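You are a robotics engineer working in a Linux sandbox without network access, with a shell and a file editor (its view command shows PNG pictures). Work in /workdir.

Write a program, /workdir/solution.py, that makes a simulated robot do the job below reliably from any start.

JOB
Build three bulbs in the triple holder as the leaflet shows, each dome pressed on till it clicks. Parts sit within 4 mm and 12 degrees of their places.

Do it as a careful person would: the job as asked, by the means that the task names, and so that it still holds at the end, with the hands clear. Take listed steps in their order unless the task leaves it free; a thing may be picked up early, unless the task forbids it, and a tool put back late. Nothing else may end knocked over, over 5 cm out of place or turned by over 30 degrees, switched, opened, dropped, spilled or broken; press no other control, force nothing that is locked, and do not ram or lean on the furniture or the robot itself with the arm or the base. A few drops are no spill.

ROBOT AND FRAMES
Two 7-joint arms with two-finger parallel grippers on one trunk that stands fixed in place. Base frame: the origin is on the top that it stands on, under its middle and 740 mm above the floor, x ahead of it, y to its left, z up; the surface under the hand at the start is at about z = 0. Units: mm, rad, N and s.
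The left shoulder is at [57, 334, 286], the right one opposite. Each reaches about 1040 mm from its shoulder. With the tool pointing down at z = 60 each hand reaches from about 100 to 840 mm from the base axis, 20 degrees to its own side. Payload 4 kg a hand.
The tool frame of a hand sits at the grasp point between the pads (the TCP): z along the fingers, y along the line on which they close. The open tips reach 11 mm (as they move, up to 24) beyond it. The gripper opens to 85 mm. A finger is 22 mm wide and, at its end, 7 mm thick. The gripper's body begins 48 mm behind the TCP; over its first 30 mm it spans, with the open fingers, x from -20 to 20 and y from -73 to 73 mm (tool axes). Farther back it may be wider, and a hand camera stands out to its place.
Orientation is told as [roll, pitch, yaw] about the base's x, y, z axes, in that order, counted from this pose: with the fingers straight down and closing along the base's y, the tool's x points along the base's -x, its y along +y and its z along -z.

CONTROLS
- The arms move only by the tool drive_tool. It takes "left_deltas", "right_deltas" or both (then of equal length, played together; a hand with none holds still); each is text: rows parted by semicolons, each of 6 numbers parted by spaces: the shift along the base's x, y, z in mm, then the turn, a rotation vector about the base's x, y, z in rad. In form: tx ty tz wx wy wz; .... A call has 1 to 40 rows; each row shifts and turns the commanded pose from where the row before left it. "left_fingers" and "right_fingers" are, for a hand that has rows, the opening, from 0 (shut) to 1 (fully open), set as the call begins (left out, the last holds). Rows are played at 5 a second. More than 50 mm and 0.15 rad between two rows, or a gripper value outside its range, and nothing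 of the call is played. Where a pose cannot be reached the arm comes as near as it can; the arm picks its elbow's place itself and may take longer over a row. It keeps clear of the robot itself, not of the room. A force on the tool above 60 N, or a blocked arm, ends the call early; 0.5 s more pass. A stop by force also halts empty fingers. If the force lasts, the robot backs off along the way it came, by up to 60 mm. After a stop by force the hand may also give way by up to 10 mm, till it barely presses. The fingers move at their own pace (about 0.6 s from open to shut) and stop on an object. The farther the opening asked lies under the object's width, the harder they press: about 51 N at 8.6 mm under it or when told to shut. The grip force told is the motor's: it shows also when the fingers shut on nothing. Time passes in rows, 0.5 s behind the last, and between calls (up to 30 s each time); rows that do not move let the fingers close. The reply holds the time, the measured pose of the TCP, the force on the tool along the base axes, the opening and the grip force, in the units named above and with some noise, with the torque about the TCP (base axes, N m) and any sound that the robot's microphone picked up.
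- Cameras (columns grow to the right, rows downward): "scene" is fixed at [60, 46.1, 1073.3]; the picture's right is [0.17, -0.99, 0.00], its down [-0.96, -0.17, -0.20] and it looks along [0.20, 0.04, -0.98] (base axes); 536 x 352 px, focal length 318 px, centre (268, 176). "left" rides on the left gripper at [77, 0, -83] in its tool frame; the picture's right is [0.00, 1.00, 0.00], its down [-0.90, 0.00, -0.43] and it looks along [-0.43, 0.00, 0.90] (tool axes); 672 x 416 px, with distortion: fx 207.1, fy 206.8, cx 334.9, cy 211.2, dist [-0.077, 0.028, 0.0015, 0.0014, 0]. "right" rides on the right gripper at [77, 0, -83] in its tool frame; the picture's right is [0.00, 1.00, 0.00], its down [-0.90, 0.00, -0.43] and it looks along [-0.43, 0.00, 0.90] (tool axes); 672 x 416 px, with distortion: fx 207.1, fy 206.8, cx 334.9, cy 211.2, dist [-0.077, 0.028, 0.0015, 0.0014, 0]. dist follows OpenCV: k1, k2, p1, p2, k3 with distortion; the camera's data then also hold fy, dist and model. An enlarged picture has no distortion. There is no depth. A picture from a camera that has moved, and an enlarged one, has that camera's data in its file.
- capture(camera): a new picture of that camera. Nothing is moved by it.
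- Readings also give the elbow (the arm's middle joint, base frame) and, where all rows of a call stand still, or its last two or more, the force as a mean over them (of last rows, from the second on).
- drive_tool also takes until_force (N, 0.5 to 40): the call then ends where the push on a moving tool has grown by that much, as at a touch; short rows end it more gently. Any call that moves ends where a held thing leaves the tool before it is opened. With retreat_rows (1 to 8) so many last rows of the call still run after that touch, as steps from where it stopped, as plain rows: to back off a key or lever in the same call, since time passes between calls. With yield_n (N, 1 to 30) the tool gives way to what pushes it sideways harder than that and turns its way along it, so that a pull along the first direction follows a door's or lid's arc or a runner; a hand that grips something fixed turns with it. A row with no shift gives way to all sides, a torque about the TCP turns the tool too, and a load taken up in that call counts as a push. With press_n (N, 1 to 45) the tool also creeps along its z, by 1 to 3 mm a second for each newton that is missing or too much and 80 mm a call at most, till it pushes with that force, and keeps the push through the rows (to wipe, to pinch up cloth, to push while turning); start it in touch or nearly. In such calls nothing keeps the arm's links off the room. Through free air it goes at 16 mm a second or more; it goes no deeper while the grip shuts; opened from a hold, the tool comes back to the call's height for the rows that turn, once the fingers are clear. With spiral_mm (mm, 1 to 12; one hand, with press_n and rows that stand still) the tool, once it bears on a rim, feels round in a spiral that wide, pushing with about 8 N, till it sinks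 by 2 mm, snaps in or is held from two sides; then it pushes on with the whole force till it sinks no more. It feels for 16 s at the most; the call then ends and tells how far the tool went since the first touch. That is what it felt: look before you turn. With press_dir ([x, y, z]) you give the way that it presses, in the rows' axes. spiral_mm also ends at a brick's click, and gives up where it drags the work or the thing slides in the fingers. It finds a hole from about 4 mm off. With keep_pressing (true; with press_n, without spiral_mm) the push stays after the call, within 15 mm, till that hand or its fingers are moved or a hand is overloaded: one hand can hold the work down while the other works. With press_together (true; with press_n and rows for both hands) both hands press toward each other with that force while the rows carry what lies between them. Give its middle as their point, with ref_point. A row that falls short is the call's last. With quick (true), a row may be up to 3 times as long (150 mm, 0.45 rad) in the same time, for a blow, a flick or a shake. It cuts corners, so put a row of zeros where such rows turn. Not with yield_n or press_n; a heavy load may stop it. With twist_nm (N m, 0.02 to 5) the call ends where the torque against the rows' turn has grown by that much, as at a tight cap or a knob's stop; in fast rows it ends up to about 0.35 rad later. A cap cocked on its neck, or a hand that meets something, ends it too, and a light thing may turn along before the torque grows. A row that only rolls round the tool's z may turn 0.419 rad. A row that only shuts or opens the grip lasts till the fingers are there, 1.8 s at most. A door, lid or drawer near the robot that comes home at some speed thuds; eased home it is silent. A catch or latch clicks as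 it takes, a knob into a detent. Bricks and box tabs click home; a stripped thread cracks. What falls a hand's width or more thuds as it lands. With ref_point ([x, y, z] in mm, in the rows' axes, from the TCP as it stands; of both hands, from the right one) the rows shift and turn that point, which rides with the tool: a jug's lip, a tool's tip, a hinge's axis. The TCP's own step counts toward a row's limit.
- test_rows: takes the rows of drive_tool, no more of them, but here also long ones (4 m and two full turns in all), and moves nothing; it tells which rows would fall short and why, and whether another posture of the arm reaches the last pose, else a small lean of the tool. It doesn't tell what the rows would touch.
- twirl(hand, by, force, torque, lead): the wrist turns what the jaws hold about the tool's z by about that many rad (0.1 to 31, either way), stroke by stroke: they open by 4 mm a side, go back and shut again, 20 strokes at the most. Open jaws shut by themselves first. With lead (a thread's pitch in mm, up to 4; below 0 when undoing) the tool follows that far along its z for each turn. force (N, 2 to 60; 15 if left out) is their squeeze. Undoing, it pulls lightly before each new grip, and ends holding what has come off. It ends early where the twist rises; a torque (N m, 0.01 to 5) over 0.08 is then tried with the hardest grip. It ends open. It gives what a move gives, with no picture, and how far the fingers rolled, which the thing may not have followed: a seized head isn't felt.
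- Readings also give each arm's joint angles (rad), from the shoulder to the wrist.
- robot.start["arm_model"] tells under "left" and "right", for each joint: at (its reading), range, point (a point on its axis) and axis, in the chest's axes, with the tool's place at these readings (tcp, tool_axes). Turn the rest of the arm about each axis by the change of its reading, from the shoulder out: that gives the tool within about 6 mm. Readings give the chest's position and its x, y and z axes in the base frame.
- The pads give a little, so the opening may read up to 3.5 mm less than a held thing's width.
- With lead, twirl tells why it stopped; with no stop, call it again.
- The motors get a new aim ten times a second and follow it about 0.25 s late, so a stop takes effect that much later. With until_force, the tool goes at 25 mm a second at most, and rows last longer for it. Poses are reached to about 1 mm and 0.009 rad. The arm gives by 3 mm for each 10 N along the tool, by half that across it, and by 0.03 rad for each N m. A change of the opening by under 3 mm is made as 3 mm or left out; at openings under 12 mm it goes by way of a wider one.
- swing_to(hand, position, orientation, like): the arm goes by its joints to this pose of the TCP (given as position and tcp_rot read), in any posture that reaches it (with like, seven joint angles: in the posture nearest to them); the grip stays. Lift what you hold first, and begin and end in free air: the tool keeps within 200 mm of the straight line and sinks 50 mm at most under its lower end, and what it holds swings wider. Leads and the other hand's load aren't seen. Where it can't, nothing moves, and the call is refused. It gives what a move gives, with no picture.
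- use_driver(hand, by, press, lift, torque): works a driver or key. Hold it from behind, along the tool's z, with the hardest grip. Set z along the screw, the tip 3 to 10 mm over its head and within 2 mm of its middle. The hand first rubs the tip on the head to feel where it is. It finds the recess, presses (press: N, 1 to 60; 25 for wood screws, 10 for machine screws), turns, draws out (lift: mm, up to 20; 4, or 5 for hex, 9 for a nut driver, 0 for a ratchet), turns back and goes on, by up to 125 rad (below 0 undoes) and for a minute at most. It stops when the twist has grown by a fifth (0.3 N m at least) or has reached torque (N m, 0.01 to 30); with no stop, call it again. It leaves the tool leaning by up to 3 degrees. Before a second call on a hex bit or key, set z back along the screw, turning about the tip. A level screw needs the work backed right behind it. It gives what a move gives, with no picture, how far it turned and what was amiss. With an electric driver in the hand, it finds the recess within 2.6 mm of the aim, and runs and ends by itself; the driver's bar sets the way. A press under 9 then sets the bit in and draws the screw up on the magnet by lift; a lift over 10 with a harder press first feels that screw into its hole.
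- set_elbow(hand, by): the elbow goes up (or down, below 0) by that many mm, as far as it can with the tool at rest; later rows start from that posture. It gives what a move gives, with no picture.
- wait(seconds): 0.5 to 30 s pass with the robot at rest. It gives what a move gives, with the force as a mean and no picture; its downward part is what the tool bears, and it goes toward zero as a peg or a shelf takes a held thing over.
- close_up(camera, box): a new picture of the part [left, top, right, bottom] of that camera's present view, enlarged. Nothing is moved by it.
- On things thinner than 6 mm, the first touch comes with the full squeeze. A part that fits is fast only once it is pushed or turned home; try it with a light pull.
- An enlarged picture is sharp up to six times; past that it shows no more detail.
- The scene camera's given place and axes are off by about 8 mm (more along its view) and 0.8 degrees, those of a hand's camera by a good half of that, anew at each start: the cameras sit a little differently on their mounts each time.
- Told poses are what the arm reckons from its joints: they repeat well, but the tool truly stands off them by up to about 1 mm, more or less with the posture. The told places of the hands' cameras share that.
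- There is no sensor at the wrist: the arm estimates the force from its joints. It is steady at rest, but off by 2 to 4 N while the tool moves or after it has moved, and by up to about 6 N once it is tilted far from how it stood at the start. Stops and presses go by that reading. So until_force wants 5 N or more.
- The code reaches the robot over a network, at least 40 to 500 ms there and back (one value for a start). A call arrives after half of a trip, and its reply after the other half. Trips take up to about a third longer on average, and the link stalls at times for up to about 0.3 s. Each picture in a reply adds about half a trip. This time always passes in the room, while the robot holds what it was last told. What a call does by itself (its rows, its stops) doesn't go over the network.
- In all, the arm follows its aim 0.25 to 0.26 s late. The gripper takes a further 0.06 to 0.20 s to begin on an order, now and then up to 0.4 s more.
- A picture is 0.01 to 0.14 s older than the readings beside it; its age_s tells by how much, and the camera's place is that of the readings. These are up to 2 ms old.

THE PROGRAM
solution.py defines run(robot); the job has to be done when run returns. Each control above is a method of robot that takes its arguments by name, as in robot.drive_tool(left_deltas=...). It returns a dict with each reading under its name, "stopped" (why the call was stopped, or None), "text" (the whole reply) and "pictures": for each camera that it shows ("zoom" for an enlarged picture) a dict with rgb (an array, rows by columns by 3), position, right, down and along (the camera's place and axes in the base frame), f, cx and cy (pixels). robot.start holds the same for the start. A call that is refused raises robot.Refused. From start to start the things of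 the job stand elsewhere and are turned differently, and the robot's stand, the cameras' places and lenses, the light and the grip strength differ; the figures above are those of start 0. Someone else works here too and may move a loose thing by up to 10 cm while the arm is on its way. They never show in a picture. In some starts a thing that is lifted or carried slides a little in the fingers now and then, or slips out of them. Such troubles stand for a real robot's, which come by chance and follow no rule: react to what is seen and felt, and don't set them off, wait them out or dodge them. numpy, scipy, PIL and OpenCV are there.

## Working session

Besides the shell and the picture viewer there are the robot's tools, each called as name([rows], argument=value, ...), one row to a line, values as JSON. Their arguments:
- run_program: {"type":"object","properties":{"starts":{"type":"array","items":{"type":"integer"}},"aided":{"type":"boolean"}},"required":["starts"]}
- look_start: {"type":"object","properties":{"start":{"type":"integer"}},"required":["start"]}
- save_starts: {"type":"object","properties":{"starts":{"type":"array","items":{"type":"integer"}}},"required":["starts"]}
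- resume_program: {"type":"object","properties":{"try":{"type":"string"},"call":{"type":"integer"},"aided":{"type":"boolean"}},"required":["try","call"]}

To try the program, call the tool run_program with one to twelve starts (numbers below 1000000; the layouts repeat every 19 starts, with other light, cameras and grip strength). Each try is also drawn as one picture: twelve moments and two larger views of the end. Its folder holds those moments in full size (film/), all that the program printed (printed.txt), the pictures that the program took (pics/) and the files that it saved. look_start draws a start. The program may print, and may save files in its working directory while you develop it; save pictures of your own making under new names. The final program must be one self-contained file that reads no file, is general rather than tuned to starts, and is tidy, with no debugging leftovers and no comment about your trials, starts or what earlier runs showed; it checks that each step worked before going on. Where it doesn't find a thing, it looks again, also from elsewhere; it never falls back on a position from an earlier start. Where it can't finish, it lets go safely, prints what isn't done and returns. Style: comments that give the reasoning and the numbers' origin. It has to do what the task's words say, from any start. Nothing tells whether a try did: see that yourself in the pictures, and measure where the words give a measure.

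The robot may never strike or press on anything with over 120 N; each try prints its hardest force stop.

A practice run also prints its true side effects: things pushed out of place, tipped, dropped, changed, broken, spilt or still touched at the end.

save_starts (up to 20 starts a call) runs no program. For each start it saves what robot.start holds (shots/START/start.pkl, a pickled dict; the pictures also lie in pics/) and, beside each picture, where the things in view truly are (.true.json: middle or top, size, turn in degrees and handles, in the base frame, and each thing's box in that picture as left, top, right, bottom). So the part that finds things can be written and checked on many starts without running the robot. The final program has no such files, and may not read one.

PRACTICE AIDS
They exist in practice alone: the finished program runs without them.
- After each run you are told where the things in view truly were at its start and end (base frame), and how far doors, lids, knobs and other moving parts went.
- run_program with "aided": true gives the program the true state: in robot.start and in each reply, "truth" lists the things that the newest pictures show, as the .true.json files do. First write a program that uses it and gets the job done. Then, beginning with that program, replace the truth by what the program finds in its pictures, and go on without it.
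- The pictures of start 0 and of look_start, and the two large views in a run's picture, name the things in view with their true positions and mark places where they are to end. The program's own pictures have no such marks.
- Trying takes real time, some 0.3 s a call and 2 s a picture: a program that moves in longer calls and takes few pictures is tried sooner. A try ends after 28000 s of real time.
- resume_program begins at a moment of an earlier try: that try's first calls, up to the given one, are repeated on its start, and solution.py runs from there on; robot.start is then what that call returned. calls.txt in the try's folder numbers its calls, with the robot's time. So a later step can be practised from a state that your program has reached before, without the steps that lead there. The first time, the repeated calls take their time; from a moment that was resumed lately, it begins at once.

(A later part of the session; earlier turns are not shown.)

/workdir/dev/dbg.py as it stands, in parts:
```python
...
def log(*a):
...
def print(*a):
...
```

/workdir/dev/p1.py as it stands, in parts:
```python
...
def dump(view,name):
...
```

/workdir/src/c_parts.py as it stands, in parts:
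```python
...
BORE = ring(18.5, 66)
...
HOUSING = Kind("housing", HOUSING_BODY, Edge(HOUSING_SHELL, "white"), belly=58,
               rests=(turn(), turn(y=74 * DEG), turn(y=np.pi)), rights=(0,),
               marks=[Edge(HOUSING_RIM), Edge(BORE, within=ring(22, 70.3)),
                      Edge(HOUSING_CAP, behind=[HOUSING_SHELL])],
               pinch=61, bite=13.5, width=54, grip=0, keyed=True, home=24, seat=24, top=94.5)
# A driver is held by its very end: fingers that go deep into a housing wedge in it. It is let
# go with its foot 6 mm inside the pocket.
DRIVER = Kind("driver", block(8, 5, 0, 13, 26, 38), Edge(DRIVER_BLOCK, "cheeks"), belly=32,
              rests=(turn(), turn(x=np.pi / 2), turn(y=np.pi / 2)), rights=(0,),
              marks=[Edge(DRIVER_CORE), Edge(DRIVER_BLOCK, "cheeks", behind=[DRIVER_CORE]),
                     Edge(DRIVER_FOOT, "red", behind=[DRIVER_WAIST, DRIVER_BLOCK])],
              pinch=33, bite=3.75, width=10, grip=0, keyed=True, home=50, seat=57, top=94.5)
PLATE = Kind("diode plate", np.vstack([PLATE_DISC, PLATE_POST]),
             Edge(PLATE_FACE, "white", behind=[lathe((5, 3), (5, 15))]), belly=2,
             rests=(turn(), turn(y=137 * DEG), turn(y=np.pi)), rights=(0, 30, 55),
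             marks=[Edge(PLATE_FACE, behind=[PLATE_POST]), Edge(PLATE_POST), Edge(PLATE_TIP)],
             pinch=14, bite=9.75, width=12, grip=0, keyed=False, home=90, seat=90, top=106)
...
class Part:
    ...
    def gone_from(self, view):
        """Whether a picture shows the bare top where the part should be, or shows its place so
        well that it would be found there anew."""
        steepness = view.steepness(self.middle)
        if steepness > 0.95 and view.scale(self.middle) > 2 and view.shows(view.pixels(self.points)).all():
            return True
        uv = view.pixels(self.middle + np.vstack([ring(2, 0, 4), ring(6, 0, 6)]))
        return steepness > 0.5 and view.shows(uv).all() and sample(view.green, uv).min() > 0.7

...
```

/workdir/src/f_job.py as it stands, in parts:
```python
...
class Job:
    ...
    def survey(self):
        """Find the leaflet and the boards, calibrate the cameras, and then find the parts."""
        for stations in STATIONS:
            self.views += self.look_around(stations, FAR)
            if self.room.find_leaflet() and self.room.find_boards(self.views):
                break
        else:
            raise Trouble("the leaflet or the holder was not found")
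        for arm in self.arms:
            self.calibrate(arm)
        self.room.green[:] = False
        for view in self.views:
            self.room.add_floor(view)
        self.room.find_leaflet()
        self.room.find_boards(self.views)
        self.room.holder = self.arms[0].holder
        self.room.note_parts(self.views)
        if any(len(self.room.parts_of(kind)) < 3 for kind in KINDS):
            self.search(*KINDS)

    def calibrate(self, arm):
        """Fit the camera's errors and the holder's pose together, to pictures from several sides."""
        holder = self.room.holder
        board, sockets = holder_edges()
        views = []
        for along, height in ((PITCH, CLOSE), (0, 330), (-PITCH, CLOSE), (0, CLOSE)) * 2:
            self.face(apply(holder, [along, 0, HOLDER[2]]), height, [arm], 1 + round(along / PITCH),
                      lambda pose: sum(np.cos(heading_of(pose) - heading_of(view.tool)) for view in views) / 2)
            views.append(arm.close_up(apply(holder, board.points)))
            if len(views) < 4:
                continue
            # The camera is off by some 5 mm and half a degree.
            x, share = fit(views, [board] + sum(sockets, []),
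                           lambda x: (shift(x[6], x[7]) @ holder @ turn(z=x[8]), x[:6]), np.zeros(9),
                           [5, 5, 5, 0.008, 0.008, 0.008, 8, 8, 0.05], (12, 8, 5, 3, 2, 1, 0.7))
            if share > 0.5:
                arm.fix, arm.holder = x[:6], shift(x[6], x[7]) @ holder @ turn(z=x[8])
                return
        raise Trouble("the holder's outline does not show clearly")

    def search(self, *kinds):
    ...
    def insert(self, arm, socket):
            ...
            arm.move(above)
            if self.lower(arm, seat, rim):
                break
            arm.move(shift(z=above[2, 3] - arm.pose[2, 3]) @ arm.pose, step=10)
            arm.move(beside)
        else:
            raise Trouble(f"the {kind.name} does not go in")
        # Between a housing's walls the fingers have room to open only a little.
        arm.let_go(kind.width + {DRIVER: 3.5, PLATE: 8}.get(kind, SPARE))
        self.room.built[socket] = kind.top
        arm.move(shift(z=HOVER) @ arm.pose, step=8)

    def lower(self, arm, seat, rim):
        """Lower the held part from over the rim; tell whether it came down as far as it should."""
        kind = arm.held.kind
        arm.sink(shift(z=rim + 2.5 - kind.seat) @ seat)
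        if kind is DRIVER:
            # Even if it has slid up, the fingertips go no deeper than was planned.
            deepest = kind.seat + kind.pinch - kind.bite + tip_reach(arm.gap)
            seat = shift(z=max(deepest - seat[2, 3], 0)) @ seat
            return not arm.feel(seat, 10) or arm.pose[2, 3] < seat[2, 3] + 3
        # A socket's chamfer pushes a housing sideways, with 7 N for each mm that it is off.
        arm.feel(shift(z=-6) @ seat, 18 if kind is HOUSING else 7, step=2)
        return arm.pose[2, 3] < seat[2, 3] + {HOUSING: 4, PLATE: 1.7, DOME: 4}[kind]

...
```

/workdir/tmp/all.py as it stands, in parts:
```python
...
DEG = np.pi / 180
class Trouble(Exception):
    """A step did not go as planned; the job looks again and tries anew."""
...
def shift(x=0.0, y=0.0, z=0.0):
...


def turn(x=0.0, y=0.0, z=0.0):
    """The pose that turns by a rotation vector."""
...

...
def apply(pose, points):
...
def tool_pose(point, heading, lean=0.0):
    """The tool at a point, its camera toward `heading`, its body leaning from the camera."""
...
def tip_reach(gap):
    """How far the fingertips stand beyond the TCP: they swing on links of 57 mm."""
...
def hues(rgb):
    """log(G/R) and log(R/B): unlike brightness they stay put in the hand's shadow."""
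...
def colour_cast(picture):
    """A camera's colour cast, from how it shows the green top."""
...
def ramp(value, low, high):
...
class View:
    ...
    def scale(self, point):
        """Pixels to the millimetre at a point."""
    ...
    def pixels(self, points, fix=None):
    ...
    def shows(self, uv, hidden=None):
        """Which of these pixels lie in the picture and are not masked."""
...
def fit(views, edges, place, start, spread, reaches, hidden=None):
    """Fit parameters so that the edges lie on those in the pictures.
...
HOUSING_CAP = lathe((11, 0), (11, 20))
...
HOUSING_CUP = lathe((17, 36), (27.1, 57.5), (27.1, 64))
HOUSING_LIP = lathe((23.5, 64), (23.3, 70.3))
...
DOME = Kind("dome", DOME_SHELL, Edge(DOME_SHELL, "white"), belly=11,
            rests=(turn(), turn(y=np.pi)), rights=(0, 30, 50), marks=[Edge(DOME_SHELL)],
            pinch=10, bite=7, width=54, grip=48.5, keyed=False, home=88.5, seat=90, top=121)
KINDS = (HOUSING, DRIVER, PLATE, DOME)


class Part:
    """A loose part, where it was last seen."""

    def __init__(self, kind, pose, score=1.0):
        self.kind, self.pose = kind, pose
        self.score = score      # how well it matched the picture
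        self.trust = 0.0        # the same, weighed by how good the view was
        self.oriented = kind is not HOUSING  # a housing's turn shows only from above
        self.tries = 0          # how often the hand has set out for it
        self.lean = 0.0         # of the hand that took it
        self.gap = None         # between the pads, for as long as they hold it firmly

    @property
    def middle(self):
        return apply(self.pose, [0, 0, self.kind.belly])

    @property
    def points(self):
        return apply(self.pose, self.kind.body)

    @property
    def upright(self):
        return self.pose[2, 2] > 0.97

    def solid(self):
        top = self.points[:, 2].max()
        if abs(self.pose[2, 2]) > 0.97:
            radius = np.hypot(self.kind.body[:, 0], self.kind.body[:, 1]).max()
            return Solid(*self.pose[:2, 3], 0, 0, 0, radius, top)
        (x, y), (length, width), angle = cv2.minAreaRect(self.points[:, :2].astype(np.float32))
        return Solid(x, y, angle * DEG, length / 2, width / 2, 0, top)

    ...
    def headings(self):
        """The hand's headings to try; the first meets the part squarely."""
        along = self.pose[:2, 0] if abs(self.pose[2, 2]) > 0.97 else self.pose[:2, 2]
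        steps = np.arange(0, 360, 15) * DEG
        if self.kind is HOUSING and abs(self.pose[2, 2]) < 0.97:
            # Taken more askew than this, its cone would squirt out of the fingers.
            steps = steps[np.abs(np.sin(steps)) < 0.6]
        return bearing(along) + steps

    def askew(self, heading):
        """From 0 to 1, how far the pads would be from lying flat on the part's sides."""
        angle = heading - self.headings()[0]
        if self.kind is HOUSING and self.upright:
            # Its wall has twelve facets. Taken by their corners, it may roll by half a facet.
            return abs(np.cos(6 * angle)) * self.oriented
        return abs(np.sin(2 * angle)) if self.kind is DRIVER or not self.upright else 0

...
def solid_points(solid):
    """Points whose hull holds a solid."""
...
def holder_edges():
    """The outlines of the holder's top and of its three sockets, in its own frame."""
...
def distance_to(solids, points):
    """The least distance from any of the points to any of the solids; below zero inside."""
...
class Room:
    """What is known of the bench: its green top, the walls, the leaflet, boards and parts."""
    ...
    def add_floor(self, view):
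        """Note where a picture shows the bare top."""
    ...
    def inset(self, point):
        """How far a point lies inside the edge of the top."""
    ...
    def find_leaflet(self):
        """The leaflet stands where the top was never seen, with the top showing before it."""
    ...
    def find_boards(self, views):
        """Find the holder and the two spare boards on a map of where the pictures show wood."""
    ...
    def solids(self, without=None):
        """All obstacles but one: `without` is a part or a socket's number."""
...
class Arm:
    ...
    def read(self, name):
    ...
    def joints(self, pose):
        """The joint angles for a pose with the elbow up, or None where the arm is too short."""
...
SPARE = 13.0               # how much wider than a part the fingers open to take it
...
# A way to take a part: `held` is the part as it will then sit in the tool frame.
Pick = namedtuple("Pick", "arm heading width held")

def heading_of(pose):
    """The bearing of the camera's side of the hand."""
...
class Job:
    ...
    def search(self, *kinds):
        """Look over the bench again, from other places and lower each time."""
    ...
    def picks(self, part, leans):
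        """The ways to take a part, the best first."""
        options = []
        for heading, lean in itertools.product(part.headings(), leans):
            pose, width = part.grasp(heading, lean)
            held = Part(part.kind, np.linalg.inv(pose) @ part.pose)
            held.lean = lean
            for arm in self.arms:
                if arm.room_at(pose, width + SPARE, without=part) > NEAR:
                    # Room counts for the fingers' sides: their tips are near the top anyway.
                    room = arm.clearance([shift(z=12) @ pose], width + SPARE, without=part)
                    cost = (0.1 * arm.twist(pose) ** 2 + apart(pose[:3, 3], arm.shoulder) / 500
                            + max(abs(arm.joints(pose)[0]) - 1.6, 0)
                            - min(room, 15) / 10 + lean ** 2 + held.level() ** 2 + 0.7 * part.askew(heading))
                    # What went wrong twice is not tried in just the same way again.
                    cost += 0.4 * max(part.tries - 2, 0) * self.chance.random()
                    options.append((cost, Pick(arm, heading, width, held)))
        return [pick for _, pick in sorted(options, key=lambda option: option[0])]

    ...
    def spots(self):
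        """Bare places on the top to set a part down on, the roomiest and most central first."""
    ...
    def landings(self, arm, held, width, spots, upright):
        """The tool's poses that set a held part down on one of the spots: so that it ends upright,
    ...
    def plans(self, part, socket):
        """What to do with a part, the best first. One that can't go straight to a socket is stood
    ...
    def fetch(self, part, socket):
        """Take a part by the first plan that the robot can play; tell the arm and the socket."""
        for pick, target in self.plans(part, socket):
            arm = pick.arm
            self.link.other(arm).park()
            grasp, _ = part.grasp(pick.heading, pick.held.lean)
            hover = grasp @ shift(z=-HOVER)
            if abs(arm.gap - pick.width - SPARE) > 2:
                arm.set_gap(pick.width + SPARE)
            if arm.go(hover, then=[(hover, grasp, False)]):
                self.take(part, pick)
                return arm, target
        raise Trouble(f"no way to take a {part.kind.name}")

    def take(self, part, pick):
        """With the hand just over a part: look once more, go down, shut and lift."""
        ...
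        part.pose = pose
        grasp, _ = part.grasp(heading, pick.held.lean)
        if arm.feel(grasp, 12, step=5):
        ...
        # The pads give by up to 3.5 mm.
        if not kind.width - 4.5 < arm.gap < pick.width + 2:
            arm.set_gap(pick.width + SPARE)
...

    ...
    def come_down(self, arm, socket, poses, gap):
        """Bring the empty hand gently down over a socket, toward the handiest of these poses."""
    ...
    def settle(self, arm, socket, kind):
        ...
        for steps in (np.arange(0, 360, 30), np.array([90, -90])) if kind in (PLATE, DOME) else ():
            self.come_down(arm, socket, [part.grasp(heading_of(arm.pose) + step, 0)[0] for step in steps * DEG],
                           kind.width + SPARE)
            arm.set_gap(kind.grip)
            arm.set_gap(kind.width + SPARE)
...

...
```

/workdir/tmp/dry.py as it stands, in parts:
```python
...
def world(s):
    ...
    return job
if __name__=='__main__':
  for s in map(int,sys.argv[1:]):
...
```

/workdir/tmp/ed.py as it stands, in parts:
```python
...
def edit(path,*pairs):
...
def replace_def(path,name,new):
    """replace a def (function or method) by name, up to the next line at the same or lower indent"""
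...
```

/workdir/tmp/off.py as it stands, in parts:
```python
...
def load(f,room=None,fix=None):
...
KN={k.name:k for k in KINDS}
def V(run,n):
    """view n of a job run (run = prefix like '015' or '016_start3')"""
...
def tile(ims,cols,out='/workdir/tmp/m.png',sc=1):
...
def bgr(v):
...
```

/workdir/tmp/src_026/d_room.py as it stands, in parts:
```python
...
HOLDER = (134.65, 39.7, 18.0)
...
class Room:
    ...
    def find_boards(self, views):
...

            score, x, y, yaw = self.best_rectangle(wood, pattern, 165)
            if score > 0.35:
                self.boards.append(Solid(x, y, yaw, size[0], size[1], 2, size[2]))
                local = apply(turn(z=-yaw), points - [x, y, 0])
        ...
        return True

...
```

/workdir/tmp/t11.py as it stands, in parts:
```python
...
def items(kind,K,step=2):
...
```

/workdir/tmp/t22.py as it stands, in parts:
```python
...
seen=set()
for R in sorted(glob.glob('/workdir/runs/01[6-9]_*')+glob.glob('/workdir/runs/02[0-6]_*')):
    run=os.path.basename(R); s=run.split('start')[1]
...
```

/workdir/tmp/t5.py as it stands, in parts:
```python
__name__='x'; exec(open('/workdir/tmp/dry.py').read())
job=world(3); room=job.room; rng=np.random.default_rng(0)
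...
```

```bash
cd /workdir && cat > tmp/t23.py <<'E'
exec(open('/workdir/tmp/off.py').read())
run=sys.argv[1]
ims=[]
for n in map(int,sys.argv[2:]):
    v=V(run,n)
    g=lambda f:cv2.cvtColor((np.clip(f,0,1)*255).astype(np.uint8),cv2.COLOR_GRAY2BGR)
    ims+=[bgr(v),g(v.wood),g(ramp(v.ruddy,.7,1.4)),g(v.white)]
    uv=v.pixels(np.array([[300+x,-175+y,18] for y in (-128,-45,45,128) for x in (-30,0,30)])); ok=v.shows(uv)
    if ok.any():
        c=v.rgb[uv[ok,1].astype(int),uv[ok,0].astype(int)]; print(n,v.arm.side,np.median(c,0),np.median(hues(c)-v.arm.cast,0))
tile(ims,4,sc=0.6)
E
python tmp/t23.py 026_start42 1 4 11 7
cat > tmp/t24.py <<'E'
exec(open('/workdir/tmp/off.py').read())
for d in sorted(glob.glob('/workdir/shots/5*')):
    st=pickle.load(open(d+'/start.pkl','rb')); out=[]
    for c in('left','right'):
        p=st['pictures'][c]; cast=colour_cast(p); rgb=cv2.GaussianBlur(p['rgb'].astype(np.float32),(0,0),1); h=hues(rgb); g=(h[...,0]>0.22)&(rgb[...,1]>50)
        out.append(f"{cast.round(2)} n{g.sum()//1000} tab {np.median(rgb[g],0).round()}")
    print(os.path.basename(d),' | '.join(out))
E
python tmp/t24.py
```

```text
1 right [203. 167. 128.] [-0.21  0.52]
4 right [169.5 167.5 127. ] [-0.11  0.41]
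11 right [199. 171. 130.] [-0.21  0.53]
7 left [148. 144. 115.] [-0.16  0.57]
5 [ 0.02 -0.07] n103 tab [ 66. 100.  80.] | [-0.    0.01] n123 tab [ 74. 108.  83.]
5000 [ 0.01 -0.09] n67 tab [67. 99. 84.] | [-0.02 -0.  ] n101 tab [66. 95. 75.]
5001 [-0.01  0.04] n85 tab [ 72. 105.  78.] | [ 0.01 -0.02] n117 tab [ 70. 102.  81.]
5002 [-0.   -0.01] n99 tab [ 80. 117.  91.] | [-0. -0.] n124 tab [ 81. 120.  93.]
5003 [0.   0.01] n63 tab [ 80. 116.  89.] | [-0.08  0.17] n86 tab [ 78. 106.  74.]
5004 [-0.03  0.04] n73 tab [ 89. 124.  96.] | [-0.02  0.04] n113 tab [100. 144. 109.]
5005 [-0.02  0.04] n82 tab [ 83. 117.  89.] | [ 0.03 -0.04] n117 tab [ 72. 110.  86.]
5006 [0. 0.] n90 tab [ 76. 113.  86.] | [ 0.07 -0.1 ] n112 tab [ 69. 107.  86.]
5007 [-0.01 -0.01] n61 tab [63. 92. 72.] | [ 0.02 -0.04] n135 tab [66. 98. 77.]
5008 [ 0.   -0.04] n84 tab [ 86. 127. 102.] | [ 0.02 -0.04] n142 tab [ 71. 106.  83.]
5009 [-0.03  0.01] n104 tab [ 80. 115.  90.] | [-0.01  0.  ] n88 tab [69. 98. 76.]
5010 [-0.01  0.02] n86 tab [70. 99. 75.] | [ 0.03 -0.06] n112 tab [63. 96. 76.]
5011 [ 0.01 -0.04] n89 tab [ 77. 113.  90.] | [ 0.04 -0.05] n111 tab [ 73. 111.  87.]
5012 [-0.06  0.06] n78 tab [72. 98. 75.] | [-0.01  0.  ] n100 tab [64. 92. 72.]
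5013 [ 0.   -0.03] n85 tab [ 77. 114.  91.] | [ 0.02 -0.04] n105 tab [ 75. 110.  88.]
5014 [ 0.01 -0.06] n90 tab [ 80. 120.  96.] | [-0.02  0.  ] n92 tab [ 80. 115.  90.]
5015 [-0.03  0.03] n55 tab [ 75. 107.  83.] | [-0.09  0.17] n76 tab [68. 90. 64.]
5016 [-0.06  0.07] n81 tab [ 85. 118.  90.] | [-0.01  0.03] n104 tab [ 76. 109.  82.]
5017 [ 0.   -0.03] n88 tab [66. 97. 77.] | [-0.02  0.03] n101 tab [ 88. 125.  96.]
5018 [-0.06  0.09] n64 tab [ 80. 111.  82.] | [-0.02  0.05] n100 tab [ 74. 104.  78.]
5019 [-0.   -0.04] n78 tab [ 83. 122.  98.] | [ 0.05 -0.1 ] n111 tab [ 72. 111.  90.]
```

View /workdir/tmp/m.png

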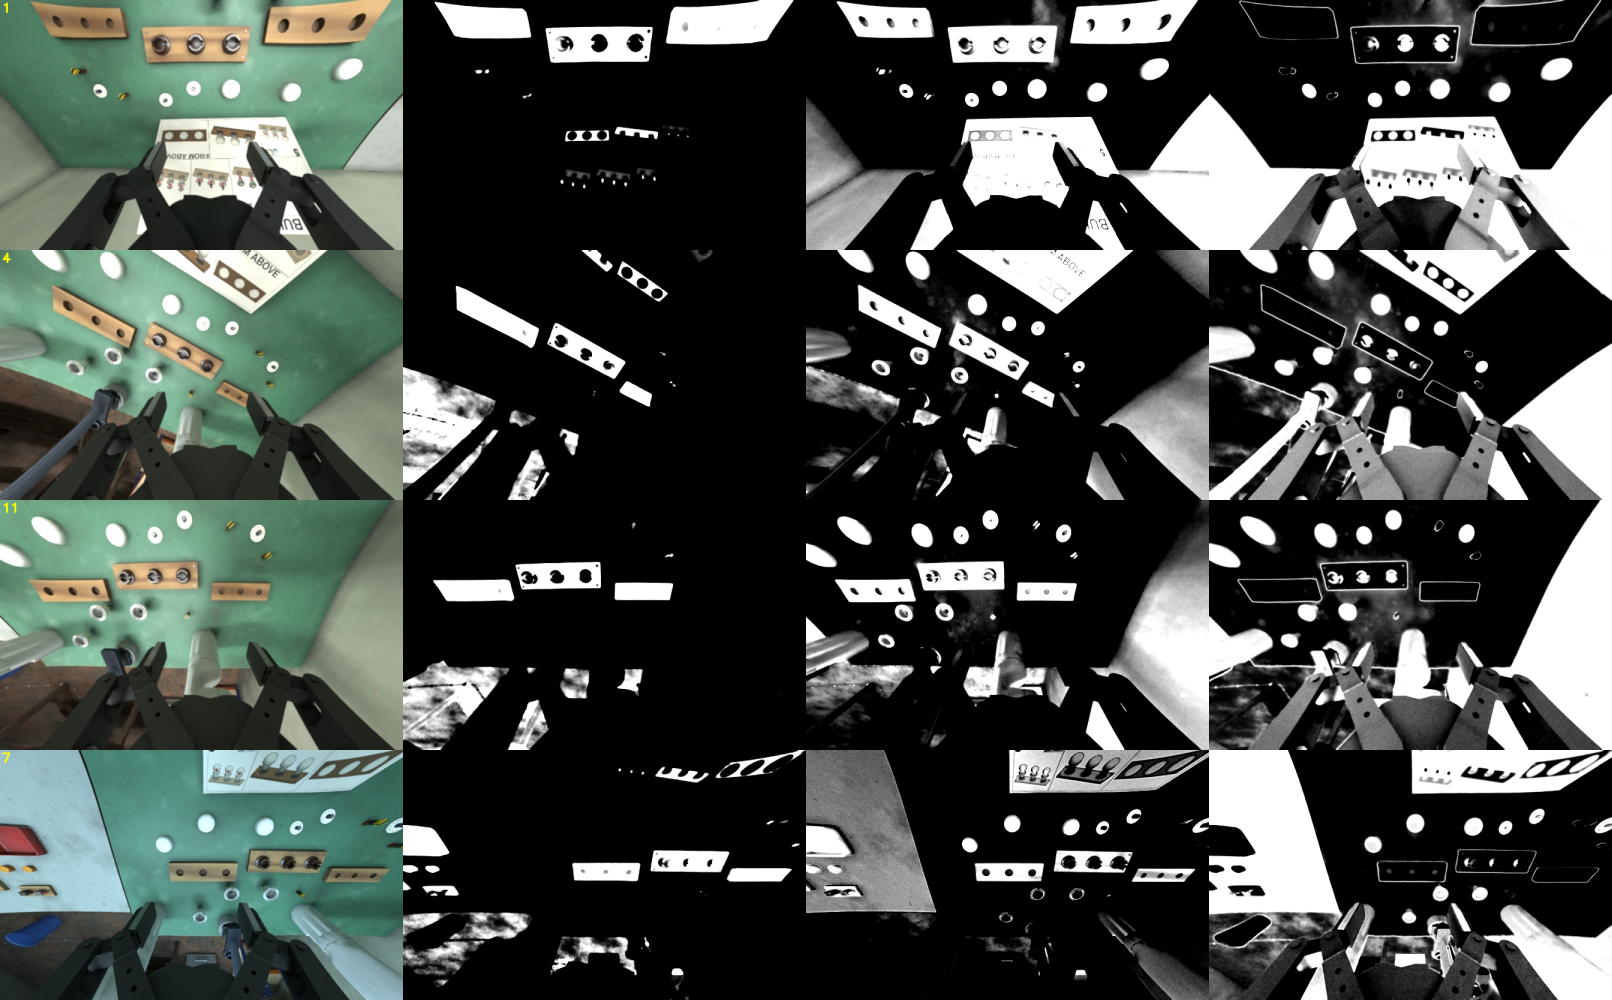

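```bash
cd /workdir && cat > tmp/t25.py <<'E'
exec(open('/workdir/tmp/off.py').read())
ims=[]; seen=set()
br=Room.best_rectangle
def spy(self,field,pattern,reach):
    r=br(self,field,pattern,reach); self.spied.append((field.copy(),r)); return r
Room.best_rectangle=spy
runs=sys.argv[1:] or [os.path.basename(R) for R in sorted(glob.glob('/workdir/runs/01[6-9]_*')+glob.glob('/workdir/runs/02[0-6]_*'))]
for run in runs:
    s=run.split('start')[1]
    if s in seen or not os.path.exists(f'/workdir/runs/{run}/v008.pkl'): continue
    seen.add(s); room=Room(); room.spied=[]; VV=[V(run,n) for n in range(9)]
    for v in VV: v.arm.fix=np.zeros(6); room.add_floor(v)
    room.find_leaflet(); room.find_boards(VV)
    print(s,[(round(r[0],2),r[1],r[2],round(r[3]/DEG)) for f,r in room.spied],flush=True)
    f,r=room.spied[1]; i,j=int((r[1]+300)/4),int((r[2]+1100)/4)
    im=cv2.resize((f[i-45:i+45,j-45:j+45]*255).astype(np.uint8),None,fx=2,fy=2); im=cv2.cvtColor(im,cv2.COLOR_GRAY2BGR); cv2.putText(im,s,(3,20),0,.7,(0,255,255),2); ims.append(im)
tile(ims,8)
E
python tmp/t25.py | sed 's/np.float64//g'
```

```text
0 [(0.98, (612.0), (-100.0), -90), (0.64, (300.0), (-80.0), 89), (0.8, (260.0), (216.0), 89), (0.84, (248.0), (-348.0), 92)]
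3 [(0.96, (540.0), (-180.0), -91), (0.67, (252.0), (-224.0), 89), (0.8, (208.0), (72.0), 91), (0.76, (200.0), (-504.0), 88)]
6 [(0.94, (596.0), (-136.0), -90), (0.59, (304.0), (-76.0), 89), (0.72, (264.0), (276.0), 86), (0.73, (244.0), (-352.0), 88)]
27 [(0.97, (604.0), (-272.0), -87), (0.5, (300.0), (-176.0), 91), (0.81, (224.0), (60.0), 66), (0.74, (256.0), (-448.0), 92)]
34 [(0.97, (548.0), (-160.0), -87), (0.76, (252.0), (-172.0), 89), (0.84, (208.0), (164.0), 118), (0.81, (200.0), (-448.0), 92)]
36 [(0.98, (512.0), (-184.0), -89), (0.47, (252.0), (-128.0), 91), (0.73, (212.0), (168.0), 91), (0.73, (208.0), (-404.0), 88)]
46 [(0.98, (600.0), (-272.0), -87), (0.68, (300.0), (-180.0), 89), (0.74, (224.0), (64.0), 67), (0.79, (248.0), (-452.0), 88)]
53 [(0.95, (548.0), (-152.0), -85), (0.56, (252.0), (-176.0), 89), (0.79, (204.0), (156.0), 118), (0.72, (196.0), (-456.0), 92)]
55 [(0.97, (508.0), (-176.0), -89), (0.55, (248.0), (-124.0), 89), (0.79, (208.0), (172.0), 91), (0.77, (200.0), (-396.0), 92)]
21 [(0.97, (612.0), (-112.0), -89), (0.59, (300.0), (-176.0), 89), (0.79, (260.0), (120.0), 91), (0.77, (248.0), (-448.0), 88)]
23 [(0.97, (616.0), (-84.0), -88), (0.66, (300.0), (-176.0), 91), (0.82, (260.0), (124.0), 89), (0.81, (248.0), (-452.0), 88)]
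24 [(0.98, (616.0), (-184.0), -91), (0.68, (300.0), (-72.0), 91), (0.8, (256.0), (220.0), 89), (0.78, (248.0), (-352.0), 88)]
20 [(0.97, (620.0), (-236.0), -96), (0.48, (300.0), (-224.0), 91), (0.8, (260.0), (76.0), 91), (0.66, (252.0), (-504.0), 92)]
26 [(0.98, (632.0), (-48.0), -89), (0.54, (296.0), (-124.0), 89), (0.78, (264.0), (172.0), 89), (0.81, (248.0), (-396.0), 92)]
28 [(0.96, (492.0), (164.0), -38), (0.66, (336.0), (-120.0), 135), (0.84, (96.0), (60.0), 135), (0.8, (496.0), (-352.0), 136)]
29 [(0.95, (620.0), (-152.0), -90), (0.52, (304.0), (-72.0), 91), (0.73, (264.0), (220.0), 89), (0.66, (252.0), (-352.0), 88)]
30 [(0.97, (624.0), (16.0), -88), (0.7, (300.0), (28.0), 91), (0.82, (260.0), (324.0), 91), (0.78, (252.0), (-244.0), 92)]
31 [(0.97, (596.0), (-288.0), -88), (0.61, (300.0), (-176.0), 91), (0.77, (276.0), (144.0), 110), (0.77, (252.0), (-448.0), 92)]
32 [(0.99, (580.0), (-228.0), -86), (0.7, (300.0), (-176.0), 89), (0.82, (260.0), (120.0), 91), (0.79, (248.0), (-448.0), 92)]
33 [(0.96, (624.0), (-184.0), -93), (0.69, (300.0), (-176.0), 89), (0.74, (260.0), (116.0), 89), (0.82, (252.0), (-452.0), 88)]
35 [(0.98, (584.0), (-228.0), -90), (0.62, (256.0), (-224.0), 89), (0.84, (212.0), (72.0), 91), (0.8, (200.0), (-508.0), 88)]
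37 [(0.97, (576.0), (-96.0), -87), (0.58, (248.0), (-128.0), 89), (0.8, (208.0), (172.0), 91), (0.81, (200.0), (-396.0), 88)]
38 [(0.97, (604.0), (-104.0), -91), (0.63, (300.0), (-76.0), 89), (0.8, (260.0), (220.0), 89), (0.78, (248.0), (-348.0), 88)]
39 [(0.98, (620.0), (-232.0), -96), (0.62, (296.0), (-220.0), 91), (0.82, (260.0), (72.0), 89), (0.75, (252.0), (-496.0), 92)]
40 [(0.97, (624.0), (-120.0), -90), (0.68, (300.0), (-176.0), 91), (0.73, (260.0), (116.0), 91), (0.78, (252.0), (-448.0), 88)]
41 [(0.96, (548.0), (-184.0), -92), (0.63, (252.0), (-224.0), 89), (0.81, (212.0), (76.0), 91), (0.76, (200.0), (-504.0), 88)]
42 [(0.97, (612.0), (-88.0), -89), (0.32, (304.0), (-176.0), 91)]
43 [(0.97, (616.0), (-192.0), -92), (0.67, (300.0), (-76.0), 89), (0.85, (260.0), (224.0), 89), (0.81, (248.0), (-348.0), 92)]
```

View /workdir/tmp/m.png

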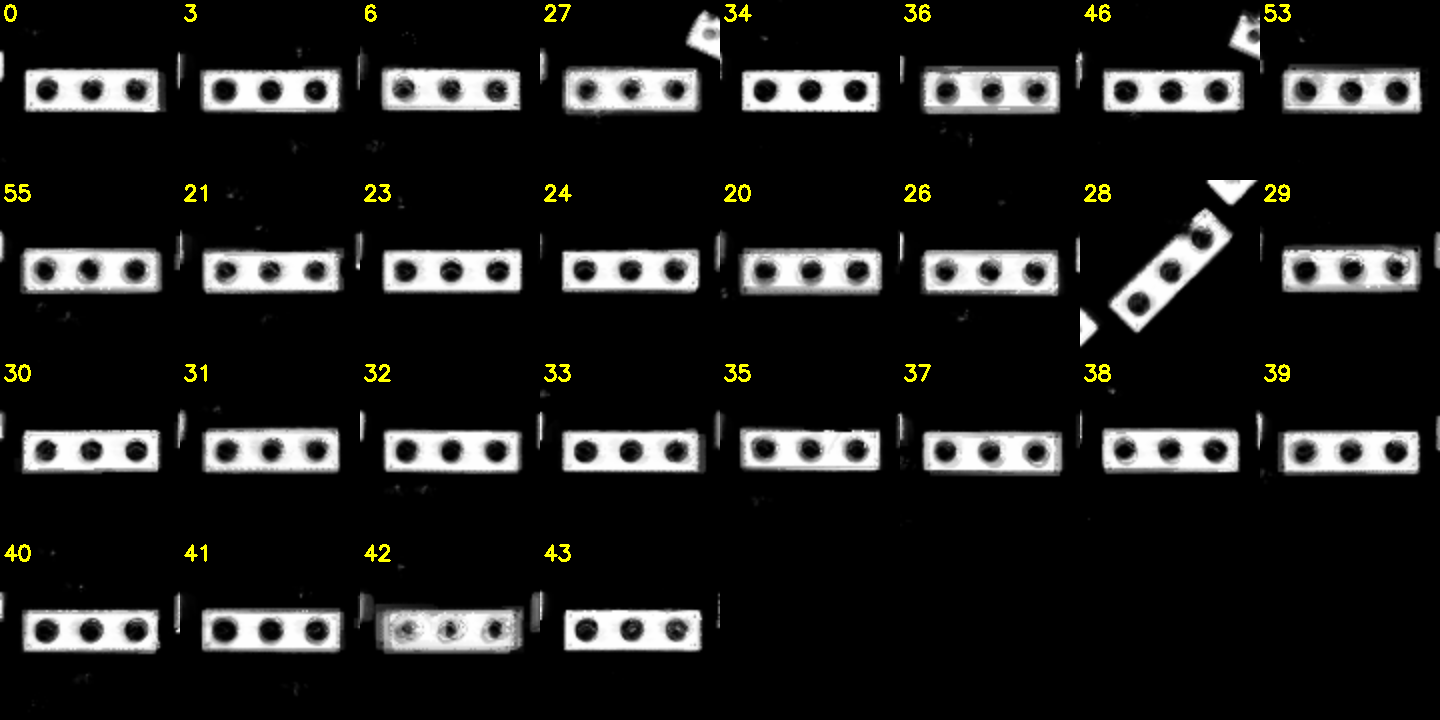

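```bash
cd /workdir && grep -h -- "-> None \[" runs/01[6-9]_*/log.txt runs/02[0-6]_*/log.txt | sed -E 's/.*None //; s/ P\[.*//' | sort -u | tr -d '[]' | python -c "
import sys,numpy as np
a=np.array([l.split() for l in sys.stdin],float); np.set_printoptions(precision=2,suppress=True)
print(len(a),a.std(0),np.abs(a).max(0)); print(np.sort(np.linalg.norm(a[:,:3],axis=1))[-8:],np.sort(np.linalg.norm(a[:,3:],axis=1))[-8:])"
cat > tmp/t26.py <<'E'
exec(open('/workdir/tmp/off.py').read())
br=Room.best_rectangle
def spy(self,field,pattern,reach):
    r=br(self,field,pattern,reach); self.spied.append((field.copy(),r)); return r
Room.best_rectangle=spy
run='026_start42'
room=Room(); room.spied=[]; VV=[V(run,n) for n in range(18)]
for v in VV: room.add_floor(v)
room.find_leaflet()
for v in VV:
    room.spied=[]; room.find_boards([v]); r=room.spied[0][1]; print(v.n,v.arm.side,round(r[0],2),r[1],r[2],round(r[3]/DEG))
E
python tmp/t26.py
```

```text
60 [3.25 2.13 5.74 0.33 0.28 0.3 ] [ 7.63  5.47 13.14  0.82  0.57  0.81]
[10.36 10.94 11.03 11.54 13.18 13.25 13.33 13.89] [0.75 0.77 0.81 0.84 0.84 0.9  0.9  0.91]
0 left 0.26 312.0 -164.0 90
1 right 0.78 304.0 -164.0 90
2 right 0.48 300.0 -192.0 91
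3 right 0.45 284.0 -192.0 92
4 right 0.74 312.0 -184.0 90
5 right 0.61 300.0 -180.0 90
6 left 0.26 252.0 128.0 90
7 left 0.76 296.0 -164.0 90
8 left 0.66 292.0 -168.0 90
9 right 0.54 316.0 -188.0 90
10 right 0.62 296.0 -200.0 90
11 right 0.78 300.0 -188.0 90
12 right 0.31 284.0 -188.0 89
13 right 0.69 308.0 -176.0 90
14 left 0.76 288.0 -172.0 90
15 left 0.75 292.0 -164.0 90
16 left 0.66 296.0 -164.0 90
17 left 0.21 260.0 116.0 90
```

```bash
cd /workdir && cat > tmp/t27.py <<'E'
exec(open('/workdir/tmp/off.py').read())
import re
from multiprocessing import Pool
cv2.setNumThreads(1)
board,sockets=holder_edges()
def cases():
    seen=set()
    for R in sorted(glob.glob('/workdir/runs/02[2-6]_*')):
        run=os.path.basename(R); s=run.split('start')[1]
        if s in seen or not os.path.exists(R+'/v016.pkl'): continue
        seen.add(s); cur=None
        for l in open(R+'/log.txt'):
            if re.search(r'^\s*\S+ calibrate',l): cur=[]
            m=re.search(r'^\s*\S+\s+V(\d+) (left|right)',l)
            if m and cur is not None: cur.append(int(m[1]))
            if '-> None [' in l and cur: yield run,cur; cur=None
SCHED={'old':(12,8,5,3,2,1,.7),'20':(20,14,10,6,3,2,1,.7),'28':(28,20,14,10,6,3,2,1,.7)}
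def one(c):
    run,ns=c; views=[V(run,n) for n in ns]; H=views[0].room.holder
    def cal(holder,x0,reaches):
        return fit(views,[board]+sum(sockets,[]),lambda x:(shift(x[6],x[7])@holder@turn(z=x[8]),x[:6]),x0,[5,5,5,.008,.008,.008,8,8,.05],reaches)
    xt,sh=cal(H,np.zeros(9),SCHED['old'])
    rng=np.random.default_rng(hash(run)%1000+ns[0]); out=[]
    def tip(x):  # where the camera puts a point at the fingertips, and the holder
        v=views[0]; p=apply(v.tool,[0,0,20]); return np.r_[v.pixels(p,x[:6])/v.scale(p),x[6:8]]
    for k in (1,2,3):
        d=rng.normal(size=9)*[3.3,3.3,5.7,.0055,.0055,.0055,3,3,.01]*k
        for name,r in SCHED.items():
            x,s2=cal(H,xt+d,r); e=np.abs(tip(x)-tip(xt)).max()
            out.append((k,name,e,s2,sh))
    return out
with Pool(8) as p: res=sum(p.map(one,list(cases())),[])
for k in (1,2,3):
    for name in SCHED:
        a=np.array([r[2:] for r in res if r[0]==k and r[1]==name]); bad=a[:,0]>1
        print(k,name,len(a),'bad',bad.sum(),'bad shares',a[bad,1].round(2),'errs',a[bad,0].round(1),'min good share',a[~bad,1].min().round(2))
E
nproc; time OMP_NUM_THREADS=1 python tmp/t27.py
```

```text
2
1 old 38 bad 0 bad shares [] errs [] min good share 0.93
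1 20 38 bad 0 bad shares [] errs [] min good share 0.94
1 28 38 bad 0 bad shares [] errs [] min good share 0.93
2 old 38 bad 8 bad shares [0.1  0.63 0.52 0.67 0.15 0.49 0.16 0.18] errs [ 7.4  6.2  5.1  4.5  7.3 10.3 15.   8.3] min good share 0.68
2 20 38 bad 1 bad shares [0.5] errs [7.7] min good share 0.93
2 28 38 bad 1 bad shares [0.5] errs [10.9] min good share 0.93
3 old 38 bad 22 bad shares [0.12 0.46 0.28 0.38 0.11 0.17 0.08 0.28 0.37 0.49 0.11 0.61 0.28 0.57 0.08 0.08 0.65 0.15 0.37 0.05 0.32 0.16] errs [23.9  4.5 13.9  4.5  3.   4.8 17.9  6.5 10.9  5.1 14.5  3.9 22.9 16.  12.  13.6  6.4 10.9  7.3 26.  10.1 16. ] min good share 0.93
3 20 38 bad 8 bad shares [0.59 0.35 0.24 0.1  0.47 0.58 0.23 0.1 ] errs [15.6 16.6  5.1 17.2  8.6 10.2  5.8 16.2] min good share 0.56
3 28 38 bad 3 bad shares [0.61 0.35 0.31] errs [14.7 14.5 18.3] min good share 0.89
real	1m58.651s
user	3m49.304s
sys	0m0.823s
```

```bash
cd /workdir && python - <<'E'
exec(open('tmp/ed.py').read())
edit('f_job.py',
"""            if self.room.find_leaflet() and self.room.find_boards(self.views):
                break
        else:
            raise Trouble("the leaflet or the holder was not found")
        for arm in self.arms:
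            self.calibrate(arm)
""",
"""            if (self.room.find_leaflet() and self.room.find_boards(self.views)
                    and all(self.calibrate(arm) for arm in self.arms)):
                break
        else:
            raise Trouble("the leaflet or the holder was not found")
""",
'''        """Fit the camera's errors and the holder's pose together, to pictures from several sides."""''',
'''        """Fit the camera's errors and the holder's pose together, to pictures from several sides;
        tell whether the holder's outline was found in them."""''',
"(12, 8, 5, 3, 2, 1, 0.7))\n            if share > 0.5:","(28, 20, 14, 10, 6, 3, 2, 1, 0.7))\n            if share > 0.78:",
"""                return
        raise Trouble("the holder's outline does not show clearly")""",
"""                return True
        return False""",
"""            # Even if it has slid up, the fingertips go no deeper than was planned.
            deepest = kind.seat + kind.pinch - kind.bite + tip_reach(arm.gap)
""",
"""            # Even if it has slid up, the fingertips go no more than 2 mm into the housing's bore.
            deepest = HOUSING.home + BORE[0, 2] - 2 + tip_reach(arm.gap)
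""",
"{DRIVER: 3.5, PLATE: 8}","{DRIVER: 4, PLATE: 8}")
edit('d_room.py',"            if score > 0.35:\n","            # Till the cameras are calibrated the map is blurred, most of all the small sockets.\n            if score > (0.15 if size is HOLDER else 0.35):\n")
edit('c_parts.py',"go with its foot 6 mm inside the pocket.","go with its foot 3.5 mm inside the pocket and 8.5 mm inside the funnel, and drops home.","home=50, seat=57,","home=50, seat=60,")
E
sed -n '/^    def survey/,/^    def search/p' src/f_job.py; sed -n 60,66p src/c_parts.py
```

```text
    def survey(self):
        """Find the leaflet and the boards, calibrate the cameras, and then find the parts."""
        for stations in STATIONS:
            self.views += self.look_around(stations, FAR)
            if (self.room.find_leaflet() and self.room.find_boards(self.views)
                    and all(self.calibrate(arm) for arm in self.arms)):
                break
        else:
            raise Trouble("the leaflet or the holder was not found")
        self.room.green[:] = False
        for view in self.views:
            self.room.add_floor(view)
        self.room.find_leaflet()
        self.room.find_boards(self.views)
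        self.room.holder = self.arms[0].holder
        self.room.note_parts(self.views)
        if any(len(self.room.parts_of(kind)) < 3 for kind in KINDS):
            self.search(*KINDS)

    def calibrate(self, arm):
        """Fit the camera's errors and the holder's pose together, to pictures from several sides;
        tell whether the holder's outline was found in them."""
        holder = self.room.holder
        board, sockets = holder_edges()
        views = []
        for along, height in ((PITCH, CLOSE), (0, 330), (-PITCH, CLOSE), (0, CLOSE)) * 2:
            self.face(apply(holder, [along, 0, HOLDER[2]]), height, [arm], 1 + round(along / PITCH),
                      lambda pose: sum(np.cos(heading_of(pose) - heading_of(view.tool)) for view in views) / 2)
            views.append(arm.close_up(apply(holder, board.points)))
            if len(views) < 4:
                continue
            # The camera is off by some 5 mm and half a degree.
            x, share = fit(views, [board] + sum(sockets, []),
                           lambda x: (shift(x[6], x[7]) @ holder @ turn(z=x[8]), x[:6]), np.zeros(9),
                           [5, 5, 5, 0.008, 0.008, 0.008, 8, 8, 0.05], (28, 20, 14, 10, 6, 3, 2, 1, 0.7))
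            if share > 0.78:
                arm.fix, arm.holder = x[:6], shift(x[6], x[7]) @ holder @ turn(z=x[8])
                return True
        return False

    def search(self, *kinds):
                     Edge(DRIVER_FOOT, "red", behind=[DRIVER_WAIST, DRIVER_BLOCK])],
              pinch=33, bite=3.75, width=10, grip=0, keyed=True, home=50, seat=60, top=94.5)
PLATE = Kind("diode plate", np.vstack([PLATE_DISC, PLATE_POST]),
             Edge(PLATE_FACE, "white", behind=[lathe((5, 3), (5, 15))]), belly=2,
             rests=(turn(), turn(y=137 * DEG), turn(y=np.pi)), rights=(0, 30, 55),
             marks=[Edge(PLATE_FACE, behind=[PLATE_POST]), Edge(PLATE_POST), Edge(PLATE_TIP)],
             pinch=14, bite=9.75, width=12, grip=0, keyed=False, home=90, seat=90, top=106)
```

```bash
cd /workdir && python - <<'E'
exec(open('tmp/ed.py').read())
edit('c_parts.py',
'''KINDS = (HOUSING, DRIVER, PLATE, DOME)
''','''KINDS = (HOUSING, DRIVER, PLATE, DOME)

Hold = namedtuple("Hold", "pinch bite width")  # a place to take a part by, given as in Kind
# A lying housing is round where the pads end, so they reach further down its sides. If it has
# rolled against something, its cap may still be free; the pins add to that one's width.
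BY_BAND, BY_CAP = Hold(61, 18, 54), Hold(8, 10, 24.5)
''',
'''    def solid(self):
        top = self.points[:, 2].max()
        if abs(self.pose[2, 2]) > 0.97:
''','''    @property
    def lying(self):
        """Neither upright nor on its head."""
        return abs(self.pose[2, 2]) < 0.97

    def solid(self):
        top = self.points[:, 2].max()
        if not self.lying:
''',
'''        along = self.pose[:2, 0] if abs(self.pose[2, 2]) > 0.97 else self.pose[:2, 2]
        steps = np.arange(0, 360, 15) * DEG
        if self.kind is HOUSING and abs(self.pose[2, 2]) < 0.97:
''','''        along = self.pose[:2, 2] if self.lying else self.pose[:2, 0]
        steps = np.arange(0, 360, 15) * DEG
        if self.kind is HOUSING and self.lying:
''',
'''    def askew(self, heading):''','''    def holds(self):
        kind = self.kind
        return (BY_BAND, BY_CAP) if kind is HOUSING and self.lying else (Hold(kind.pinch, kind.bite, kind.width),)

    def askew(self, heading):''')
replace_def('c_parts.py','grasp','''
    def grasp(self, hold, heading, lean=0.0):
        """The tool's pose for taking the part, and the part's width between the pads there."""
        kind, points = self.kind, self.points
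        # An overturned plate has to be taken by its rim; a standing one by its post, over the disc.
        point = self.middle if kind is PLATE and not self.upright else apply(self.pose, [0, 0, hold.pinch])
        floor = points[:, 2].min() + (4 if kind is PLATE and self.upright else 1.5)
        # The more a finger leans, the nearer to its lower corner it has to take a low thing.
        corner = 11 * np.clip(lean / (45 * DEG), -1, 1)
        point[2] = max(point[2] - hold.bite, floor + (11 - abs(corner)) * abs(np.sin(lean)))
        x, y, z = apply(turn(z=-heading), points - point).T
        between = y[(np.abs(x) < 12) & (z > 0)]
        middle, width = (between.min() + between.max()) / 2, max(np.ptp(between), hold.width)
        return tool_pose(point, heading, lean) @ shift(corner, -middle, -tip_reach(width)), width
''')
edit('f_job.py',
'Pick = namedtuple("Pick", "arm heading width held")','Pick = namedtuple("Pick", "arm hold heading width held")',
'''        for heading, lean in itertools.product(part.headings(), leans):
            pose, width = part.grasp(heading, lean)
            held = Part(part.kind, np.linalg.inv(pose) @ part.pose)
            held.lean = lean
''','''        for hold, heading, lean in itertools.product(part.holds(), part.headings(), leans):
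            pose, width = part.grasp(hold, heading, lean)
            held = Part(part.kind, np.linalg.inv(pose) @ part.pose)
            held.lean = lean
            # Fingers that leaned from a housing's cap toward its mouth would meet its cone.
            if hold is BY_CAP and held.pose[2, 2] < -0.35:
                continue
''',
'''                            + max(abs(arm.joints(pose)[0]) - 1.6, 0)
''','''                            + max(abs(arm.joints(pose)[0]) - 1.6, 0) + 2 * (hold is BY_CAP)
''',
'Pick(arm, heading, width, held)','Pick(arm, hold, heading, width, held)',
'grasp, _ = part.grasp(pick.heading, pick.held.lean)','grasp, _ = part.grasp(pick.hold, pick.heading, pick.held.lean)',
'grasp, _ = part.grasp(heading, pick.held.lean)','grasp, _ = part.grasp(pick.hold, heading, pick.held.lean)',
'if not kind.width - 4.5 < arm.gap','if not pick.hold.width - 4.5 < arm.gap',
'''            self.come_down(arm, socket, [part.grasp(heading_of(arm.pose) + step, 0)[0] for step in steps * DEG],
                           kind.width + SPARE)
''','''            poses = [part.grasp(*part.holds(), heading_of(arm.pose) + step)[0] for step in steps * DEG]
            self.come_down(arm, socket, poses, kind.width + SPARE)
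''')
E
grep -n "grasp(" src/*.py tmp/*.py dev/dbg.py | grep -v all.py | cut -c1-150
cat > tmp/t28.py <<'E'
# Monte Carlo: lying part rolled against something -> is there a plan?
import sys; args=sys.argv[1:]; sys.argv=sys.argv[:1]
exec(open('/workdir/tmp/dry.py').read().split("if __name__")[0])
kind=KN[args[0]]; N=int(args[1]); stats=Counter()
for s in map(int,args[2:]):
    job=world(s); room=job.room; rng=np.random.default_rng(s); base=list(room.parts); out=[]
    job.filled=[KINDS.index(kind)]*3; room.built=[KINDS[KINDS.index(kind)-1].top if kind is not HOUSING else 0]*3
    base=[p for p in base if KINDS.index(p.kind)>=KINDS.index(kind)]
    for i in range(N):
        own=[p for p in base if p.kind is kind]; src_=own[rng.integers(len(own))]; room.parts=[p for p in base if p is not src_]
        rest=kind.rests[rng.integers(1,len(kind.rests))] if kind is not HOUSING else kind.rests[1]
        rest=shift(z=-apply(rest,kind.body)[:,2].min())@rest
        a=rng.uniform(0,7); yaw=rng.uniform(0,7); part=None; hit=False
        for d in np.arange(0,rng.uniform(60,150),3):
            p=Part(kind,shift(*src_.pose[:2,3]+d*np.array([np.cos(a),np.sin(a)]))@turn(z=yaw)@shift(*-apply(rest,[0,0,kind.belly])[:2])@rest)
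            if distance_to(room.solids(),p.points)<-2 or room.inset(p.middle)<25: hit=True; break
            part=p
        if part is None: continue
        room.parts.append(part); t=time.time()
        pl=next(job.plans(part,0),None)
        if pl is None: r='NONE'; out.append(f'NONE{part.middle[:2].round()}y{yaw/DEG:.0f}')
        else:
            pk=pl[0]; r='cap' if pk.hold is BY_CAP else 'up' if any(True for _ in job.landings(pk.arm,pk.held,pk.width,job.spots(),True)) else 'lay'
        stats[r,hit]+=1; stats['tmax']=max(stats['tmax'],round(time.time()-t))
    print(s,out,flush=True)
print(stats)
E
time python tmp/t28.py housing 10 0 1 2 3 4 5 6 7 8 9 10 11 12 13 14 15 16 17 18
```

```text
src/c_parts.py:146:    def grasp(self, hold, heading, lean=0.0):
src/f_job.py:179:            pose, width = part.grasp(hold, heading, lean)
src/f_job.py:286:            grasp, _ = part.grasp(pick.hold, pick.heading, pick.held.lean)
src/f_job.py:307:        grasp, _ = part.grasp(pick.hold, heading, pick.held.lean)
src/f_job.py:461:            poses = [part.grasp(*part.holds(), heading_of(arm.pose) + step)[0] for step in steps * DEG]
tmp/t21.py:10:        pose,width=part.grasp(heading,lean*DEG)
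0 []
1 []
2 []
3 []
4 ['NONE[ 139. -236.]y151']
5 []
6 []
7 []
8 []
9 ['NONE[353.  -9.]y367', 'NONE[291. 130.]y297']
10 []
11 ['NONE[238. -70.]y269']
12 ['NONE[ 465. -211.]y260']
13 []
14 []
15 ['NONE[ 186. -156.]y104']
16 []
17 ['NONE[ 182. -197.]y72']
18 ['NONE[228. 313.]y364']
Counter({('up', False): 43, ('lay', False): 33, ('up', True): 33, ('lay', True): 22, ('cap', True): 16, ('NONE', True): 7, 'tmax': 6, ('NONE', False): 1, ('cap', False): 1})
real	9m29.605s
user	9m26.690s
sys	0m0.888s
```

```bash
cd /workdir && python - <<'E'
s=open('tmp/t28.py').read()
s=s.replace("if pl is None: r='NONE';","if pl is None: pickle.dump((s,job.filled,room.built,[(p.kind.name,p.pose) for p in room.parts]),open(f'/workdir/tmp/none_{kind.name[:2]}_{s}_{i}.pkl','wb')); r='NONE';")
s=s.replace("        pl=next(job.plans(part,0),None)","        if os.environ.get('FAST') and job.picks(part,[0.0]): continue\n        pl=next(job.plans(part,0),None)")
open('tmp/t28.py','w').write(s)
E
cat > tmp/t29.py <<'E'
import sys; args=sys.argv[1:]; sys.argv=sys.argv[:1]
exec(open('/workdir/tmp/dry.py').read().split("if __name__")[0])
ims=[]; W={}
for f in sorted(glob.glob(f'/workdir/tmp/none_{args[0]}_*.pkl')):
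    s,filled,built,parts=pickle.load(open(f,'rb'))
    if s not in W: W[s]=world(s)
    job=W[s]; room=job.room; job.filled=filled; room.built=built; room.parts=[Part(KN[k],p) for k,p in parts]; part=room.parts[-1]
    pl=next(job.plans(part,0),None); npk=len(job.picks(part,np.arange(-60,70,7.5)*DEG))
    print(os.path.basename(f),npk,pl and (pl[0].hold,round(pl[0].width)),flush=True)
    im=np.zeros((400,400,3),np.uint8); c=part.middle[:2]
    P=lambda pts:np.round(np.c_[200-(pts[:,1]-c[1])*1.3,200-(pts[:,0]-c[0])*1.3]).astype(np.int32)
    for so in room.solids(part): cv2.polylines(im,[cv2.convexHull(P(solid_points(so)))],True,(0,255,0) if so.top<25 else (255,255,0),1)
    for piece in ([HOUSING_CAP,HOUSING_CUP,HOUSING_LIP] if part.kind is HOUSING else [part.kind.body]): cv2.polylines(im,[cv2.convexHull(P(apply(part.pose,piece)))],True,(255,255,255),1)
    cv2.putText(im,f'{s} {c.round()} {npk} {pl is not None}',(3,20),0,.6,(0,255,255),1); ims.append(im)
tile(ims,4)
E
FAST=1 python tmp/t28.py housing 10 4 9 11 12 15 17 18; python tmp/t29.py ho
```

```text
4 ['NONE[ 139. -236.]y151']
9 ['NONE[353.  -9.]y367', 'NONE[291. 130.]y297']
11 ['NONE[238. -70.]y269']
12 ['NONE[ 465. -211.]y260']
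15 ['NONE[ 186. -156.]y104']
17 ['NONE[ 182. -197.]y72']
18 ['NONE[228. 313.]y364']
Counter({('NONE', True): 7, 'tmax': 4, ('lay', False): 4, ('lay', True): 2, ('NONE', False): 1, ('up', False): 1})
none_ho_11_4.pkl 0 None
none_ho_12_7.pkl 0 None
none_ho_15_8.pkl 0 None
none_ho_17_5.pkl 0 None
none_ho_18_3.pkl 0 None
none_ho_4_1.pkl 0 None
none_ho_9_1.pkl 0 None
none_ho_9_5.pkl 0 None
```

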